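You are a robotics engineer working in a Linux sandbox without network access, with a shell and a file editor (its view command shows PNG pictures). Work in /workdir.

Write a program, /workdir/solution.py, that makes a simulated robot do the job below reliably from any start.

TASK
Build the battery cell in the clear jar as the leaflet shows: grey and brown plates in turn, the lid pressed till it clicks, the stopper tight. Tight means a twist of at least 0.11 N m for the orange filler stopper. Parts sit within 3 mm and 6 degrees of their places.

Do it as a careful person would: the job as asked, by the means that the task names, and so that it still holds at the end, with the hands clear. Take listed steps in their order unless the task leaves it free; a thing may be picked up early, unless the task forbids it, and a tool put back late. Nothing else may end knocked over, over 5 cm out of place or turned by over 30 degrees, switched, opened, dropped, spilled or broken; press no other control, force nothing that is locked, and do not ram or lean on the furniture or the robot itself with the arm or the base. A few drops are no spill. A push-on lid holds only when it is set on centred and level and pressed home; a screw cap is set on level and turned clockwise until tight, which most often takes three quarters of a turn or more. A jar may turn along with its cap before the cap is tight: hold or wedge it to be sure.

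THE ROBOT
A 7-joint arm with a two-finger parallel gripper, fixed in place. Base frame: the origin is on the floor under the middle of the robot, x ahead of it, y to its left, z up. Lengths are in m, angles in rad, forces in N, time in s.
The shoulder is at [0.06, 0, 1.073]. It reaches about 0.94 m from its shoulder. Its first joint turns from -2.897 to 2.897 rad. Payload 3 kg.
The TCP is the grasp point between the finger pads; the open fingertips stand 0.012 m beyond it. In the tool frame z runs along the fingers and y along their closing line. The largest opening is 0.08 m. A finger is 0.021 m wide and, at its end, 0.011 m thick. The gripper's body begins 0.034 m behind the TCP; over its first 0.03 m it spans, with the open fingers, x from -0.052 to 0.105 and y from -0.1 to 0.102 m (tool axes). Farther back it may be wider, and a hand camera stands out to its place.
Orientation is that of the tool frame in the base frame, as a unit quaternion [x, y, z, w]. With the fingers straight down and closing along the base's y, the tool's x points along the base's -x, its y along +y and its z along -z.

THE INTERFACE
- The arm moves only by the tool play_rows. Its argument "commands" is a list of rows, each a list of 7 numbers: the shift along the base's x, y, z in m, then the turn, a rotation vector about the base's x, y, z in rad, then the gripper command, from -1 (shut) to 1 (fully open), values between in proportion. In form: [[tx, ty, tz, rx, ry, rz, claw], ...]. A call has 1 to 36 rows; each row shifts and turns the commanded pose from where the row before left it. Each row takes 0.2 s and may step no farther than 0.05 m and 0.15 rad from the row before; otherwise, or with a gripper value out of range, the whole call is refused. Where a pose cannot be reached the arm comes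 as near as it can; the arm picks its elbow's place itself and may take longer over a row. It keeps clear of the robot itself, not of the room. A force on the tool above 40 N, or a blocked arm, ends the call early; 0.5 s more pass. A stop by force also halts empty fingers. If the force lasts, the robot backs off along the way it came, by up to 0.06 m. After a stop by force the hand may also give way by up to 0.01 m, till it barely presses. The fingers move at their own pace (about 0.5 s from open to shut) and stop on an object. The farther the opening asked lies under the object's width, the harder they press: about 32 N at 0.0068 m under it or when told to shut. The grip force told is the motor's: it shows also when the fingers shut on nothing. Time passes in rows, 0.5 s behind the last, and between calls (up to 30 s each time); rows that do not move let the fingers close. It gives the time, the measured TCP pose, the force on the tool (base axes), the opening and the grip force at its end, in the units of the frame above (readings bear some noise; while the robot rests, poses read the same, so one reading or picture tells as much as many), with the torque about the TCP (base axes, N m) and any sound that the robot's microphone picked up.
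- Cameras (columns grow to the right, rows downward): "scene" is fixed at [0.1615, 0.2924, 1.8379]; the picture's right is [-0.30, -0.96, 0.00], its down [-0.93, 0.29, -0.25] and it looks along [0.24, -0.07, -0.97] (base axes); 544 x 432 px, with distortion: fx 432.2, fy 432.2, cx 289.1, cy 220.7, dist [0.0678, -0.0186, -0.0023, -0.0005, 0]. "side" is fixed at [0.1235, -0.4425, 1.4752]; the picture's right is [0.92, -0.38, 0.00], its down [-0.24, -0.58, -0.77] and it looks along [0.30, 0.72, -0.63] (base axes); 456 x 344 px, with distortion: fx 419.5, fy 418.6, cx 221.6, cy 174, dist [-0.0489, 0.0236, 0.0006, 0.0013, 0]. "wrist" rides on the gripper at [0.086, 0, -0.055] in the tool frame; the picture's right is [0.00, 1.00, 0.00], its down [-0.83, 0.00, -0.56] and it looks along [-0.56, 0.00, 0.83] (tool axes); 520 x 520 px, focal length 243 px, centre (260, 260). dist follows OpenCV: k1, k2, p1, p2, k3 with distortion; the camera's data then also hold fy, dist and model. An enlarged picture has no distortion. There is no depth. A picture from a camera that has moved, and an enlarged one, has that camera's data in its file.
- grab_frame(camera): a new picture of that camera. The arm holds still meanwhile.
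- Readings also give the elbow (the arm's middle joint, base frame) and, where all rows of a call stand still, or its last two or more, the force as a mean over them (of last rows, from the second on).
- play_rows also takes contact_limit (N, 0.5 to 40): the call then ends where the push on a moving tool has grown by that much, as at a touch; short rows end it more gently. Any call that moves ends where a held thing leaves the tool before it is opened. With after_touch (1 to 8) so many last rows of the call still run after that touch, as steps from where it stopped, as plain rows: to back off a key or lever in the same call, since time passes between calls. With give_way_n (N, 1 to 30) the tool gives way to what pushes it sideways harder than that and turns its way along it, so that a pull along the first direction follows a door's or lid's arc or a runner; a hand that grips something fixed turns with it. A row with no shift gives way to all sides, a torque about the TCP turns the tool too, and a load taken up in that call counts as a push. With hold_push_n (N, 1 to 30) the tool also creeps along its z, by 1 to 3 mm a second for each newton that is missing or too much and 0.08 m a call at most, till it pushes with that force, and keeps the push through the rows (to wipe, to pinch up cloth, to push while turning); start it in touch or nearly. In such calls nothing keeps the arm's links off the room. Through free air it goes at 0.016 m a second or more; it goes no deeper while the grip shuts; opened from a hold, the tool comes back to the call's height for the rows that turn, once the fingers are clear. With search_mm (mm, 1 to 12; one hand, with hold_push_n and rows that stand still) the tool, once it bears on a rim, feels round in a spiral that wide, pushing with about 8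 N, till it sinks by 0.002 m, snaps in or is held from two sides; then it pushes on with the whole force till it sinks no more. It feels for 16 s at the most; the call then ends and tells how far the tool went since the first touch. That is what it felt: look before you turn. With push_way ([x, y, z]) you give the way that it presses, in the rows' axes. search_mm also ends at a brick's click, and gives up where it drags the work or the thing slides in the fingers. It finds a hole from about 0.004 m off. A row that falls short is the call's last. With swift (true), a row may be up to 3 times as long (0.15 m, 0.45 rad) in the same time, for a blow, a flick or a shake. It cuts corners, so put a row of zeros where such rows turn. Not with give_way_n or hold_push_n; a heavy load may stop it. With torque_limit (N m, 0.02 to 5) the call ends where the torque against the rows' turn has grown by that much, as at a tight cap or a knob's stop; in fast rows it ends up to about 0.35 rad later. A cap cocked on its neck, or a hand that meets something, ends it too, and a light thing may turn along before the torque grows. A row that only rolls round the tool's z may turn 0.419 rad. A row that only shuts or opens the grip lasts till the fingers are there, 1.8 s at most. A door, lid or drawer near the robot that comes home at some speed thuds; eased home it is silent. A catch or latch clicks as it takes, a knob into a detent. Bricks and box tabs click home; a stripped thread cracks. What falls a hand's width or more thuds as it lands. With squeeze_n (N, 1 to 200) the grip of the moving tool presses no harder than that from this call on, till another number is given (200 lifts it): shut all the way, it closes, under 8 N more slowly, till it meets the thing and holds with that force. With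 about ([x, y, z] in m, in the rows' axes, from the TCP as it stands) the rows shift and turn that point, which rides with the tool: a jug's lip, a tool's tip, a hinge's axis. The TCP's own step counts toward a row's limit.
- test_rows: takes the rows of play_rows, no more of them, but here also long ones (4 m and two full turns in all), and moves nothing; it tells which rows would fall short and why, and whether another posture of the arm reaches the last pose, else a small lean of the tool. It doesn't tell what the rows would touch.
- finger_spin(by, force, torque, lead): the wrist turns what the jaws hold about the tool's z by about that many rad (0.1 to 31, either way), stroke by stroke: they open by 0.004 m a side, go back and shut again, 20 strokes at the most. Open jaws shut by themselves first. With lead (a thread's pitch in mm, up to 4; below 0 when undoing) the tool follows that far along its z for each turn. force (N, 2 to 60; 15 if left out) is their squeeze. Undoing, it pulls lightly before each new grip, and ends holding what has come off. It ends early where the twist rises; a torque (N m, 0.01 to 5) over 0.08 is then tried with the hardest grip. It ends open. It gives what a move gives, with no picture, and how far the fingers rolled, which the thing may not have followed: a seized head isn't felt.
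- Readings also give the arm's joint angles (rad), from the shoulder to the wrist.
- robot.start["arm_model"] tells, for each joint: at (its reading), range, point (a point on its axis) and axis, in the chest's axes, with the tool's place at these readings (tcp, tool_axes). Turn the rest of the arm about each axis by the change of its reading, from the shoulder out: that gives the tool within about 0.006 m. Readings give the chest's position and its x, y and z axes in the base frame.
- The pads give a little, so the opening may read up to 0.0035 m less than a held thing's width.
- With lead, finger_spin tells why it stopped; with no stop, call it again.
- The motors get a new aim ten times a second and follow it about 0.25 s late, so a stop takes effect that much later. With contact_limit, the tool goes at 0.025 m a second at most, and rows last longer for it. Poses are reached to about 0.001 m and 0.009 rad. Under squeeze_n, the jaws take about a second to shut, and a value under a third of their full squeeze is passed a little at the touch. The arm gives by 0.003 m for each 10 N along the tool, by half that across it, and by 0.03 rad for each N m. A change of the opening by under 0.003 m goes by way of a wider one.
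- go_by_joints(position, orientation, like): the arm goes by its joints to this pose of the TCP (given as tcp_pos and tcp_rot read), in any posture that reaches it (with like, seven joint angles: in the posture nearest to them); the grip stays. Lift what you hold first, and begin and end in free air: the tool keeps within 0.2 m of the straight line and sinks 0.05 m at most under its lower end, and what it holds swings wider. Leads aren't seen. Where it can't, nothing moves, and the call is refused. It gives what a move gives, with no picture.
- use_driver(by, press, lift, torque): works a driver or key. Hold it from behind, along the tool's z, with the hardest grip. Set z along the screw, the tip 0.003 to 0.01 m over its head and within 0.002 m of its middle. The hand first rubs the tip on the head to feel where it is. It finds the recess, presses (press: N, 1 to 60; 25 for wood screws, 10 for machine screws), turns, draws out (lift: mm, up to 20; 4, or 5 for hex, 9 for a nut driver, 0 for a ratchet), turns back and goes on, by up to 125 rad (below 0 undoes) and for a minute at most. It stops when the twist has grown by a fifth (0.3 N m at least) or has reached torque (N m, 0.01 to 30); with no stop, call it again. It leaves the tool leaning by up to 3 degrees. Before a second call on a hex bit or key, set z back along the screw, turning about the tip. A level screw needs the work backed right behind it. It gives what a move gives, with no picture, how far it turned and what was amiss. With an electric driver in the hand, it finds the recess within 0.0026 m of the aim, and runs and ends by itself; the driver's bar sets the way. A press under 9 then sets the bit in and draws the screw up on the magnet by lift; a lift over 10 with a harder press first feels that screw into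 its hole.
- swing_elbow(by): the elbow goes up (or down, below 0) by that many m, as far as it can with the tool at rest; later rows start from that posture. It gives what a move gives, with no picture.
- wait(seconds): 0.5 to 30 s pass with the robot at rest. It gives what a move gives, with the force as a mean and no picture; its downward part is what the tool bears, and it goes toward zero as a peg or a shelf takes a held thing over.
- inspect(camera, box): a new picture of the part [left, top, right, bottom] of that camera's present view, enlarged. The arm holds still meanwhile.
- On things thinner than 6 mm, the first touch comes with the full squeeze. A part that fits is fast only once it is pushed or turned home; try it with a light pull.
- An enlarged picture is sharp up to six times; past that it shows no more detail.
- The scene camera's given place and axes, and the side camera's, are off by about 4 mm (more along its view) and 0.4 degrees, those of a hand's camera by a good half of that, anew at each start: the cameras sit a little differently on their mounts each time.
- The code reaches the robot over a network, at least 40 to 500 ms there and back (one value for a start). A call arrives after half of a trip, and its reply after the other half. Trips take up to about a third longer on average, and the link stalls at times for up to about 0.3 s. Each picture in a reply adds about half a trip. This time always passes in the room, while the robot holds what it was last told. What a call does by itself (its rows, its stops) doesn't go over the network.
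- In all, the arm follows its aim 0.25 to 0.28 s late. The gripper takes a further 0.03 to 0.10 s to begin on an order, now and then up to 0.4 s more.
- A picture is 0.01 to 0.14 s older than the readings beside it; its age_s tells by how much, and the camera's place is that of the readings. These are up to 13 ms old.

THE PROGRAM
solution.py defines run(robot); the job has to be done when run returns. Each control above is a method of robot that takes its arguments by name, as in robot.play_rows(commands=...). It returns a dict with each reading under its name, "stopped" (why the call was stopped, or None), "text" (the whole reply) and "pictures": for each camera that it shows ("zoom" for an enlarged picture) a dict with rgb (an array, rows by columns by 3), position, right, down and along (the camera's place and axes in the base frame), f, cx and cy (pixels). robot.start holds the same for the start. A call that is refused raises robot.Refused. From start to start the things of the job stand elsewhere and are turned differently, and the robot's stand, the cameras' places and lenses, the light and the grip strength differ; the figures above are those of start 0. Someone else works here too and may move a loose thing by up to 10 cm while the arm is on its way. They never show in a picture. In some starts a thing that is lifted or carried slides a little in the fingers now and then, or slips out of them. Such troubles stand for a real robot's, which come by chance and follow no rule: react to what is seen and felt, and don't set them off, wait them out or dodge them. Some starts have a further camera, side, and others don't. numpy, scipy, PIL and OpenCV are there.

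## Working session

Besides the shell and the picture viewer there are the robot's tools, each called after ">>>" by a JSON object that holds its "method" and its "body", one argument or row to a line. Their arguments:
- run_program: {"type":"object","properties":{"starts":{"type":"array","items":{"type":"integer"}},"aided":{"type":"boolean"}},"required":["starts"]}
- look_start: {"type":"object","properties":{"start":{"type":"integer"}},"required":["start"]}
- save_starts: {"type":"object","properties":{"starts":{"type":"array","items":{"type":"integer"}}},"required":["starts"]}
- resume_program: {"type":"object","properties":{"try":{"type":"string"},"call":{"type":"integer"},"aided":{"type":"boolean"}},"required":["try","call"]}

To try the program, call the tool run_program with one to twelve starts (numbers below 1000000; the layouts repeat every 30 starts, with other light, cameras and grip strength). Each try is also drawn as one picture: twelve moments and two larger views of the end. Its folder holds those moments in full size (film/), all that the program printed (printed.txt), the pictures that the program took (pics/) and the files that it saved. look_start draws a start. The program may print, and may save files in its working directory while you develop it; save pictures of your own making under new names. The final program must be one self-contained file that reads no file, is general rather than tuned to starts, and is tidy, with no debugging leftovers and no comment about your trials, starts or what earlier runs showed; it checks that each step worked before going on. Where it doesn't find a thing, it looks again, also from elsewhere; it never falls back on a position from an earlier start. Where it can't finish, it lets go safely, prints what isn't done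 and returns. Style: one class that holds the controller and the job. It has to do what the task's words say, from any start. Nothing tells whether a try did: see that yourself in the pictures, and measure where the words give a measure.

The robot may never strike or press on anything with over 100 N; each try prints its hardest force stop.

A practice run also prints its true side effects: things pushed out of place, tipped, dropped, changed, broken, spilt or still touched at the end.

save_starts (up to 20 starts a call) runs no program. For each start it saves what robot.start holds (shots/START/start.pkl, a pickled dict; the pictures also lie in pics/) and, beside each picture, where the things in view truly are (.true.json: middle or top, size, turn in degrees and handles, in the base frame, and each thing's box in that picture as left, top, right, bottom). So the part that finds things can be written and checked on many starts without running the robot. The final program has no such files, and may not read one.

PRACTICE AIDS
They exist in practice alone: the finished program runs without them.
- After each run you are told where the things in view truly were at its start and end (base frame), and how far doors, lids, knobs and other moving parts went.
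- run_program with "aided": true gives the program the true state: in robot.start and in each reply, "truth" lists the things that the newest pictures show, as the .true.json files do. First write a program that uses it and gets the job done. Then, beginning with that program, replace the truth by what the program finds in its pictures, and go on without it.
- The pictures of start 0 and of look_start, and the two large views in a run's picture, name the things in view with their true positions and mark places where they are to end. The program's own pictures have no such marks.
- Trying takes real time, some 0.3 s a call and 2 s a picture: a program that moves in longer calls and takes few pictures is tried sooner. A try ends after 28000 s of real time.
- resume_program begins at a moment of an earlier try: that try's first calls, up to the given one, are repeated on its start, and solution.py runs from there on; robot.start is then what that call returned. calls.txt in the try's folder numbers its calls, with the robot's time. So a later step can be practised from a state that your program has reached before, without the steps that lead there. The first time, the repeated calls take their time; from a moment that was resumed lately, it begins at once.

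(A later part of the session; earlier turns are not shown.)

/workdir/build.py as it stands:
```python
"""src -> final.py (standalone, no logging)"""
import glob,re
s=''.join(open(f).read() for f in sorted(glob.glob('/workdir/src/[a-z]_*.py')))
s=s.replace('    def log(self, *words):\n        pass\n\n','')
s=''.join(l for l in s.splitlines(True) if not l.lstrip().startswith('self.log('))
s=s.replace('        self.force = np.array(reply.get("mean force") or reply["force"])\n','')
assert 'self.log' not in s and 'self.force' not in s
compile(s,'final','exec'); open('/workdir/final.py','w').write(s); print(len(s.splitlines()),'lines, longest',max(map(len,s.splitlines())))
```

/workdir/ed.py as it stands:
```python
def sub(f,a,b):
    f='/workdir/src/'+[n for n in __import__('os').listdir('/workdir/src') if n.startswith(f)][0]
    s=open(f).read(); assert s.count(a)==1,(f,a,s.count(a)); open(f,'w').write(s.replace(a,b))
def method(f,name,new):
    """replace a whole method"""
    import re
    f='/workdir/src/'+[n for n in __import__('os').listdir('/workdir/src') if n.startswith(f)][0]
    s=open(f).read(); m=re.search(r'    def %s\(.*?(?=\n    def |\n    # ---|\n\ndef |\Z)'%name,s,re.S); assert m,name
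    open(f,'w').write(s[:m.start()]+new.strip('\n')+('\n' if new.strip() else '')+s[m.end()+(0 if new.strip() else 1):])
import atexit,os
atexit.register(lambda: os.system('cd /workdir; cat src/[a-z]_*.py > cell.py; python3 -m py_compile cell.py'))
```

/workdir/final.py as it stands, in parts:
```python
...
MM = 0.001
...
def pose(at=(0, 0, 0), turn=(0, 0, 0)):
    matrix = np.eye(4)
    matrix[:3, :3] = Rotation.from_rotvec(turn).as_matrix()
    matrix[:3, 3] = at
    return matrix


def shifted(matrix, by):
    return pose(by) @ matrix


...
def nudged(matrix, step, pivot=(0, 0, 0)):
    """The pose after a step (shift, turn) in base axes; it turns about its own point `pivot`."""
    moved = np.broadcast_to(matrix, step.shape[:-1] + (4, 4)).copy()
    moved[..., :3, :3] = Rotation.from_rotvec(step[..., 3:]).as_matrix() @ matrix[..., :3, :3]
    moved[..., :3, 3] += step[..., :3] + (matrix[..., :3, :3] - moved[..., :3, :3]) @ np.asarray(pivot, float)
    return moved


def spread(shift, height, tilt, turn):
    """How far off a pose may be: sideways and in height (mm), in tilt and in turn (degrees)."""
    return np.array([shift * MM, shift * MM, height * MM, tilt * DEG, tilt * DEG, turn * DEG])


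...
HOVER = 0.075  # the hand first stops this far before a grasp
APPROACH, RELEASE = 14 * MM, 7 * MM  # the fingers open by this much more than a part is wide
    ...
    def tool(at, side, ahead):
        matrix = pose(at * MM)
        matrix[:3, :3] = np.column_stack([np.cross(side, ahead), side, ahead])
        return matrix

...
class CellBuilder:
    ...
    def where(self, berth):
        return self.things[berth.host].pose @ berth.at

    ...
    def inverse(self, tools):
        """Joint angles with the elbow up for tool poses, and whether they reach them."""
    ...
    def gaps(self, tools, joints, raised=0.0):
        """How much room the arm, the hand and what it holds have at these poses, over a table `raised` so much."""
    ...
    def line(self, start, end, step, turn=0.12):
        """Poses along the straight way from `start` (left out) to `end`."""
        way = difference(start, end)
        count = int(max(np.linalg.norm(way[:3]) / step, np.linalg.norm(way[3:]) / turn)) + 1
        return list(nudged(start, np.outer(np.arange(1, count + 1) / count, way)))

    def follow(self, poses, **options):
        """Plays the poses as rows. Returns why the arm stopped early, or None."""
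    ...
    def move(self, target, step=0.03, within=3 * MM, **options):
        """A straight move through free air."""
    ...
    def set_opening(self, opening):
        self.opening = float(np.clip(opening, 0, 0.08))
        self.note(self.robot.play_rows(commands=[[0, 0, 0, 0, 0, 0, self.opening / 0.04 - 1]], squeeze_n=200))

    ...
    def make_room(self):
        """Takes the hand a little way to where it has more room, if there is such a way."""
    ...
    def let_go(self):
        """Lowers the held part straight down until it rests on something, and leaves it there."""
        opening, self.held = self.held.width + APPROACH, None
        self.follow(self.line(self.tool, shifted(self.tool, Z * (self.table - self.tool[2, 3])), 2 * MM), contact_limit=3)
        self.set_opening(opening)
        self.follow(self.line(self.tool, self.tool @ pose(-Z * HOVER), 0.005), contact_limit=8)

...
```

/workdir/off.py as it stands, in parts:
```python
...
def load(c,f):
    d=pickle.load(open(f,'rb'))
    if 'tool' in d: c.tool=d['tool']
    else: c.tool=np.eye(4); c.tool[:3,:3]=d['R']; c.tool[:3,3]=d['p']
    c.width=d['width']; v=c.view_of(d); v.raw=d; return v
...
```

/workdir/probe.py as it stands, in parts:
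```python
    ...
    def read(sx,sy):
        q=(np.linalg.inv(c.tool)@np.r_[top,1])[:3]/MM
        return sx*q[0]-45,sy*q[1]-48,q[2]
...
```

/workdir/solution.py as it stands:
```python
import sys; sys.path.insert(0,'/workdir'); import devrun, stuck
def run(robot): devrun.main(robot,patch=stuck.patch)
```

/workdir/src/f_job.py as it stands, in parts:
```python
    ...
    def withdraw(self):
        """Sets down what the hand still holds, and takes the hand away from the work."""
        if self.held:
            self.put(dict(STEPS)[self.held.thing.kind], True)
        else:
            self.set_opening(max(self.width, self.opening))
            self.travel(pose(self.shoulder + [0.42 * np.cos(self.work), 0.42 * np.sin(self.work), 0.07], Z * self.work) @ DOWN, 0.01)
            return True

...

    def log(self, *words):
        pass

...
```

```bash
cd /workdir; cat > /tmp/e.py <<'EOF'
from ed import *
method('c','make_room','''    def make_room(self):
        """If the hand is close to something, takes it a little way to where it has more room."""
        now = self.gaps(self.tool[None], self.joints[None])[0]
        steps = self.random.normal(size=(100, 6)) * spread(15, 15, 5, 12) + np.r_[0.02 * Z, 0, 0, 0]
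        ways = nudged(self.tool, np.concatenate([share * steps for share in (0.2, 0.4, 0.6, 0.8, 1)]))
        joints, reachable = self.inverse(ways)
        room = np.where(reachable & (np.abs(joints[:, 6] - self.joints[6]) < 1), self.gaps(ways, joints), -1).reshape(5, -1)
        better = (room.min(0) > min(now, 0.01) - MM) & (room[-1] > now + 5 * MM)
        if now < 0.03 and better.any():
            self.move(nudged(self.tool, steps[better][room[-1, better].argmax()]), 0.008, contact_limit=8)
''')
method('f','let_go','''    def let_go(self):
        """Lowers the held part straight down, and leaves it there if it comes to rest on something."""
        opening, self.held = self.held.width + APPROACH, None
        if self.follow(self.line(self.tool, shifted(self.tool, Z * (self.table - self.tool[2, 3])), 2 * MM), contact_limit=3):
            self.set_opening(opening)
            self.follow(self.line(self.tool, self.tool @ pose(-Z * HOVER), 0.005), contact_limit=8)
''')
EOF
python3 - < /tmp/e.py; python3 build.py; cp final.py final_060.py; python3 - < /tmp/t.py | grep "^move\|^0.0"
```

```text
1683 lines, longest 138
0.025 28
0.01 28
0.02 (array([[ 1.27,  0.68,  0.  ,  1.68, -0.26,  1.19, -3.57]]), array([False]))
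0.05 (array([[ 1.25,  0.63,  0.03,  1.68, -0.27,  1.24, -3.57]]), array([False]))
move [-20.63  29.98  34.2   -1.9   -4.09 -11.63] [0.05] (array([[ 1.34,  0.76, -0.04,  1.49, -0.19,  1.36, -3.38]]), array([ True]))
move [-21.94  12.75  47.76  -4.8   -0.51  -8.23] [0.05] (array([[ 1.33,  0.72, -0.03,  1.52, -0.17,  1.41, -3.47]]), array([ True]))
move [-30.79  15.67  45.97   7.32  -5.09   5.23] [0.05] (array([[ 1.39,  0.56, -0.06,  1.81, -0.31,  1.03, -3.52]]), array([ True]))
move [ -7.4   26.6   35.92  -2.76  -8.3  -13.49] [0.05] (array([[ 1.34,  0.77, -0.05,  1.47, -0.23,  1.38, -3.31]]), array([ True]))
```

>>> {"method": "run_program", "body": {
  "starts": [0,1,2]
}}

```text
start 0: the program ran to its end; ended at 158 s after 68 calls; force stops 0; side effects: cl plate0 on the floor; picture: runs/060_start0/film.png
truly, at the start (base frame, m): grey negative plate middle [0.325, 0.494, 0.794], turned -107.0 degrees; grey negative plate middle [0.364, 0.482, 0.794], turned -107.0 degrees; grey negative plate middle [0.402, 0.47, 0.794], turned -107.0 degrees; grey negative plate middle [0.44, 0.458, 0.794], turned -107.0 degrees; grey negative plate middle [0.478, 0.446, 0.794], turned -107.0 degrees; long post strap middle [0.658, 0.623, 0.758], turned -113.0 degrees; brown positive plate middle [0.4, -0.024, 0.794], turned -104.0 degrees; brown positive plate middle [0.438, -0.034, 0.794], turned -104.0 degrees; brown positive plate middle [0.477, -0.044, 0.794], turned -104.0 degrees; brown positive plate middle [0.516, -0.054, 0.794], turned -104.0 degrees; short post strap middle [0.331, 0.217, 0.758], turned -96.0 degrees; black cell lid middle [0.742, 0.04, 0.767], turned 116.0 degrees; orange filler stopper middle [0.611, 0.173, 0.754], turned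 15.0 degrees; grey plate board middle [0.402, 0.47, 0.753], turned -107.0 degrees; clear cell jar middle [0.46, 0.25, 0.792], turned -90.0 degrees
truly, at the end (base frame, m): grey negative plate middle [-0.002, 0.547, 0.002], turned -13.0 degrees; grey negative plate middle [0.364, 0.482, 0.794], turned -107.0 degrees; grey negative plate middle [0.402, 0.47, 0.794], turned -107.0 degrees; grey negative plate middle [0.44, 0.458, 0.794], turned -107.0 degrees; grey negative plate middle [0.478, 0.446, 0.794], turned -107.0 degrees; long post strap middle [0.658, 0.623, 0.758], turned -113.0 degrees; brown positive plate middle [0.4, -0.024, 0.794], turned -104.0 degrees; brown positive plate middle [0.438, -0.034, 0.794], turned -104.0 degrees; brown positive plate middle [0.477, -0.044, 0.794], turned -104.0 degrees; brown positive plate middle [0.516, -0.054, 0.794], turned -104.0 degrees; short post strap middle [0.331, 0.217, 0.758], turned -96.0 degrees; black cell lid middle [0.742, 0.04, 0.767], turned 116.0 degrees; orange filler stopper middle [0.611, 0.173, 0.754], turned 15.0 degrees; grey plate board middle [0.402, 0.47, 0.753], turned -107.0 degrees; clear cell jar middle [0.46, 0.25, 0.792], turned -90.0 degrees

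start 1: the program ran to its end; ended at 165 s after 81 calls; force stops 0; side effects: none; picture: runs/060_start1/film.png
truly, at the start (base frame, m): grey negative plate middle [0.077, 0.669, 0.794], turned -63.0 degrees; grey negative plate middle [0.113, 0.688, 0.794], turned -63.0 degrees; grey negative plate middle [0.149, 0.706, 0.794], turned -63.0 degrees; grey negative plate middle [0.184, 0.724, 0.794], turned -63.0 degrees; grey negative plate middle [0.22, 0.743, 0.794], turned -63.0 degrees; long post strap middle [0.076, 0.513, 0.758], turned -110.0 degrees; brown positive plate middle [0.476, 0.358, 0.794], turned -33.0 degrees; brown positive plate middle [0.498, 0.391, 0.794], turned -33.0 degrees; brown positive plate middle [0.519, 0.425, 0.794], turned -33.0 degrees; brown positive plate middle [0.541, 0.458, 0.794], turned -33.0 degrees; short post strap middle [0.442, 0.256, 0.758], turned -17.0 degrees; black cell lid middle [0.39, 0.659, 0.767], turned 154.0 degrees; orange filler stopper middle [0.381, 0.434, 0.754], turned -148.0 degrees; brown plate board middle [0.509, 0.408, 0.753], turned -33.0 degrees; clear cell jar middle [0.29, 0.502, 0.792], turned -45.0 degrees
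truly, at the end (base frame, m): grey negative plate middle [0.054, 0.637, 0.763], turned -63.0 degrees; grey negative plate middle [0.113, 0.688, 0.794], turned -63.0 degrees; grey negative plate middle [0.149, 0.706, 0.794], turned -63.0 degrees; grey negative plate middle [0.184, 0.724, 0.794], turned -63.0 degrees; grey negative plate middle [0.22, 0.743, 0.794], turned -63.0 degrees; long post strap middle [0.076, 0.513, 0.758], turned -110.0 degrees; brown positive plate middle [0.476, 0.358, 0.794], turned -33.0 degrees; brown positive plate middle [0.498, 0.391, 0.794], turned -33.0 degrees; brown positive plate middle [0.519, 0.425, 0.794], turned -33.0 degrees; brown positive plate middle [0.541, 0.458, 0.794], turned -33.0 degrees; short post strap middle [0.442, 0.256, 0.758], turned -17.0 degrees; black cell lid middle [0.39, 0.659, 0.767], turned 154.0 degrees; orange filler stopper middle [0.381, 0.434, 0.754], turned -148.0 degrees; grey plate board middle [0.149, 0.706, 0.753], turned -63.0 degrees; clear cell jar middle [0.29, 0.502, 0.792], turned -45.0 degrees; vent rest middle [0.449, 0.548, 0.748], turned -45.0 degrees

start 2: the program ran to its end; ended at 131 s after 71 calls; force stops 0; side effects: none; picture: runs/060_start2/film.png
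truly, at the start (base frame, m): grey negative plate middle [0.447, 0.362, 0.794], turned -66.0 degrees; grey negative plate middle [0.484, 0.378, 0.794], turned -66.0 degrees; grey negative plate middle [0.52, 0.395, 0.794], turned -66.0 degrees; grey negative plate middle [0.557, 0.411, 0.794], turned -66.0 degrees; grey negative plate middle [0.593, 0.427, 0.794], turned -66.0 degrees; long post strap middle [0.322, 0.304, 0.758], turned 81.0 degrees; brown positive plate middle [0.399, -0.014, 0.794], turned -112.0 degrees; brown positive plate middle [0.436, -0.029, 0.794], turned -112.0 degrees; brown positive plate middle [0.474, -0.044, 0.794], turned -112.0 degrees; brown positive plate middle [0.511, -0.058, 0.794], turned -112.0 degrees; short post strap middle [0.528, -0.215, 0.758], turned 38.0 degrees; black cell lid middle [0.607, 0.219, 0.767], turned 83.0 degrees; orange filler stopper middle [0.705, -0.05, 0.754], turned -1.0 degrees; grey plate board middle [0.52, 0.395, 0.753], turned -66.0 degrees; clear cell jar middle [0.46, 0.15, 0.792], turned -90.0 degrees
truly, at the end (base frame, m): grey negative plate middle [0.408, 0.339, 0.76], turned -66.0 degrees; grey negative plate middle [0.484, 0.379, 0.794], turned -66.0 degrees; grey negative plate middle [0.52, 0.395, 0.794], turned -66.0 degrees; grey negative plate middle [0.557, 0.411, 0.794], turned -66.0 degrees; grey negative plate middle [0.593, 0.427, 0.794], turned -66.0 degrees; long post strap middle [0.322, 0.304, 0.758], turned 81.0 degrees; brown positive plate middle [0.399, -0.014, 0.794], turned -112.0 degrees; brown positive plate middle [0.436, -0.029, 0.794], turned -112.0 degrees; brown positive plate middle [0.474, -0.044, 0.794], turned -112.0 degrees; brown positive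 plate middle [0.511, -0.058, 0.794], turned -112.0 degrees; short post strap middle [0.528, -0.215, 0.758], turned 38.0 degrees; black cell lid middle [0.607, 0.219, 0.767], turned 83.0 degrees; orange filler stopper middle [0.705, -0.05, 0.754], turned -1.0 degrees; grey plate board middle [0.52, 0.395, 0.753], turned -66.0 degrees; clear cell jar middle [0.46, 0.15, 0.792], turned -90.0 degrees; vent rest middle [0.605, 0.07, 0.748], turned -90.0 degrees
```

View /workdir/runs/060_start0/film.png

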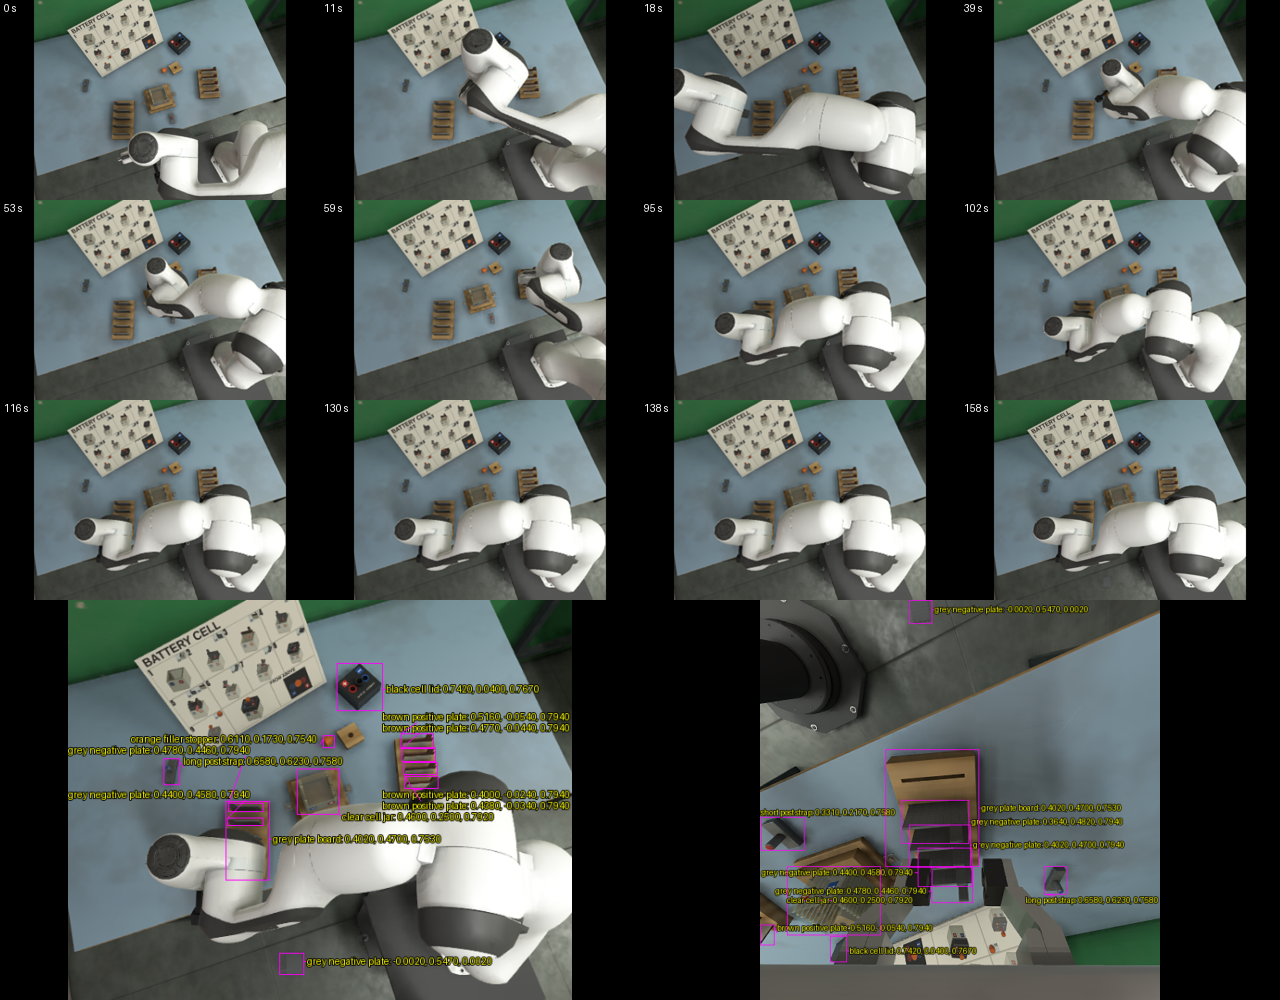

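```bash
cd /workdir; tail -4 runs/060_start0/log.txt | cut -c1-160; tail -7 runs/060_start0/calls.txt; python3 - <<'EOF'
import pickle,glob,numpy as np
for s in (0,1,2):
    fs=sorted(glob.glob(f'runs/060_start{s}/v*.pkl'),key=lambda f:int(f.split('/v')[1][:-4]))
    print(s,[np.round(d['tool'][:3,3],2).tolist() for d in (pickle.load(open(f,'rb')) for f in fs[-33::8])])
EOF
```

```text
Trying again, as there is no clear way.
The hand could not be taken away, as there is no clear way.
[48|158] HEARD thud
real 198 cpu 53 MB 286
62 141.1 s inspect
63 142.3 s inspect
64 143.6 s inspect
65 144.7 s inspect
66 152.5 s play_rows
67 154.0 s play_rows
68 158.2 s play_rows
0 [[0.33, 0.52, 0.86], [0.31, 0.53, 0.91], [0.31, 0.53, 0.91], [0.31, 0.53, 0.91], [0.31, 0.53, 0.91]]
1 [[0.07, 0.69, 0.86], [0.05, 0.67, 0.91], [0.05, 0.67, 0.91], [0.05, 0.67, 0.91], [0.05, 0.67, 0.91]]
2 [[0.44, 0.39, 0.86], [0.42, 0.37, 0.91], [0.42, 0.37, 0.91], [0.42, 0.37, 0.91], [0.42, 0.37, 0.91]]
```

```bash
cd /workdir; python3 - <<'EOF'
import re
p='src/f_job.py'; s=open(p).read()
a=s.index('    def let_go(self):'); b=s.index('    def log(self')
s=s[:a]+s[b:]
s=s.replace('''            if self.held:
                self.let_go()
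''','')
open(p,'w').write(s)
EOF
cat src/[a-z]_*.py > cell.py; python3 build.py; cp final.py final_061.py; diff final_057.py final_061.py
cat > stuck.py <<'EOF'
def patch(D,cell):
    class P(D):
        def put(s,seats,aside):
            if not aside: raise RuntimeError('INJECT it does not work')
            return super().put(seats,aside)
    return P
EOF
```

```text
1674 lines, longest 138
590,591c590,592
<         """Takes the hand a little way to where it has more room, if there is such a way."""
<         steps = self.random.normal(size=(100, 6)) * spread(20, 20, 5, 12) + np.r_[0.02 * Z, 0, 0, 0]
---
>         """If the hand is close to something, takes it a little way to where it has more room."""
>         now = self.gaps(self.tool[None], self.joints[None])[0]
>         steps = self.random.normal(size=(100, 6)) * spread(15, 15, 5, 12) + np.r_[0.02 * Z, 0, 0, 0]
595,597c596,598
<         safe = room.min(0) > min(self.gaps(self.tool[None], self.joints[None])[0], 0.01) - MM
<         if safe.any():
<             self.move(nudged(self.tool, steps[safe][room[-1, safe].argmax()]), 0.008, contact_limit=8)
---
>         better = (room.min(0) > min(now, 0.01) - MM) & (room[-1] > now + 5 * MM)
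>         if now < 0.03 and better.any():
>             self.move(nudged(self.tool, steps[better][room[-1, better].argmax()]), 0.008, contact_limit=8)
1626c1627
<                 self.spin(2 * np.pi * turns + 1, force=3)  # a light grip can't pry the lid off
---
>                 self.spin(2 * np.pi * turns + 1, force=3)  # a light grip pulls less at the lid
1669c1670
<             print(f"The hand could not be cleared, as {trouble}.")
---
>             print(f"The hand could not be taken away, as {trouble}.")
```

>>> {"method": "run_program", "body": {
  "starts": [0,1]
}}

```text
start 0: the program ran to its end; ended at 135 s after 44 calls; force stops 0; side effects: none; picture: runs/061_start0/film.png
truly, at the start (base frame, m): grey negative plate middle [0.325, 0.494, 0.794], turned -107.0 degrees; grey negative plate middle [0.364, 0.482, 0.794], turned -107.0 degrees; grey negative plate middle [0.402, 0.47, 0.794], turned -107.0 degrees; grey negative plate middle [0.44, 0.458, 0.794], turned -107.0 degrees; grey negative plate middle [0.478, 0.446, 0.794], turned -107.0 degrees; long post strap middle [0.658, 0.623, 0.758], turned -113.0 degrees; brown positive plate middle [0.4, -0.024, 0.794], turned -104.0 degrees; brown positive plate middle [0.438, -0.034, 0.794], turned -104.0 degrees; brown positive plate middle [0.477, -0.044, 0.794], turned -104.0 degrees; brown positive plate middle [0.516, -0.054, 0.794], turned -104.0 degrees; short post strap middle [0.331, 0.217, 0.758], turned -96.0 degrees; black cell lid middle [0.742, 0.04, 0.767], turned 116.0 degrees; orange filler stopper middle [0.611, 0.173, 0.754], turned 15.0 degrees; grey plate board middle [0.402, 0.47, 0.753], turned -107.0 degrees; clear cell jar middle [0.46,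 0.25, 0.792], turned -90.0 degrees
truly, at the end (base frame, m): grey negative plate middle [0.325, 0.495, 0.794], turned 73.0 degrees; grey negative plate middle [0.364, 0.482, 0.794], turned -107.0 degrees; grey negative plate middle [0.402, 0.47, 0.794], turned -107.0 degrees; grey negative plate middle [0.44, 0.458, 0.794], turned -107.0 degrees; grey negative plate middle [0.478, 0.446, 0.794], turned -107.0 degrees; long post strap middle [0.658, 0.623, 0.758], turned -113.0 degrees; brown positive plate middle [0.4, -0.024, 0.794], turned -104.0 degrees; brown positive plate middle [0.438, -0.034, 0.794], turned -104.0 degrees; brown positive plate middle [0.477, -0.044, 0.794], turned -104.0 degrees; brown positive plate middle [0.516, -0.054, 0.794], turned -104.0 degrees; short post strap middle [0.331, 0.217, 0.758], turned -96.0 degrees; black cell lid middle [0.742, 0.04, 0.767], turned 116.0 degrees; orange filler stopper middle [0.611, 0.173, 0.754], turned 15.0 degrees; clear cell jar middle [0.46, 0.25, 0.792], turned -90.0 degrees

start 1: the program ran to its end; ended at 128 s after 48 calls; force stops 0; side effects: none; picture: runs/061_start1/film.png
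truly, at the start (base frame, m): grey negative plate middle [0.077, 0.669, 0.794], turned -63.0 degrees; grey negative plate middle [0.113, 0.688, 0.794], turned -63.0 degrees; grey negative plate middle [0.149, 0.706, 0.794], turned -63.0 degrees; grey negative plate middle [0.184, 0.724, 0.794], turned -63.0 degrees; grey negative plate middle [0.22, 0.743, 0.794], turned -63.0 degrees; long post strap middle [0.076, 0.513, 0.758], turned -110.0 degrees; brown positive plate middle [0.476, 0.358, 0.794], turned -33.0 degrees; brown positive plate middle [0.498, 0.391, 0.794], turned -33.0 degrees; brown positive plate middle [0.519, 0.425, 0.794], turned -33.0 degrees; brown positive plate middle [0.541, 0.458, 0.794], turned -33.0 degrees; short post strap middle [0.442, 0.256, 0.758], turned -17.0 degrees; black cell lid middle [0.39, 0.659, 0.767], turned 154.0 degrees; orange filler stopper middle [0.381, 0.434, 0.754], turned -148.0 degrees; brown plate board middle [0.509, 0.408, 0.753], turned -33.0 degrees; clear cell jar middle [0.29, 0.502, 0.792], turned -45.0 degrees
truly, at the end (base frame, m): grey negative plate middle [0.076, 0.668, 0.794], turned -63.0 degrees; grey negative plate middle [0.113, 0.688, 0.794], turned -63.0 degrees; grey negative plate middle [0.149, 0.706, 0.794], turned -63.0 degrees; grey negative plate middle [0.184, 0.724, 0.794], turned -63.0 degrees; grey negative plate middle [0.22, 0.743, 0.794], turned -63.0 degrees; long post strap middle [0.076, 0.513, 0.758], turned -110.0 degrees; brown positive plate middle [0.476, 0.358, 0.794], turned -33.0 degrees; brown positive plate middle [0.498, 0.391, 0.794], turned -33.0 degrees; brown positive plate middle [0.519, 0.425, 0.794], turned -33.0 degrees; brown positive plate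 middle [0.541, 0.458, 0.794], turned -33.0 degrees; short post strap middle [0.442, 0.256, 0.758], turned -17.0 degrees; black cell lid middle [0.39, 0.659, 0.767], turned 154.0 degrees; orange filler stopper middle [0.381, 0.434, 0.754], turned -148.0 degrees; clear cell jar middle [0.29, 0.502, 0.792], turned -45.0 degrees
```

```bash
cd /workdir; tail -2 runs/061_start0/log.txt | cut -c1-200; cp final_061.py solution.py; rm -rf /tmp/src_061; cp -r src /tmp/src_061; python3 -c "import solution; print('ok')"; md5sum solution.py
```

```text
[19|126] confirm grey plate 5 0.73 0.86 [ 0.6  0.  -0.7 -0.2 -0.7  0.4]
real 137 cpu 37 MB 293
ok
2958f53d0ca26586d485581e22d2788d  solution.py
```

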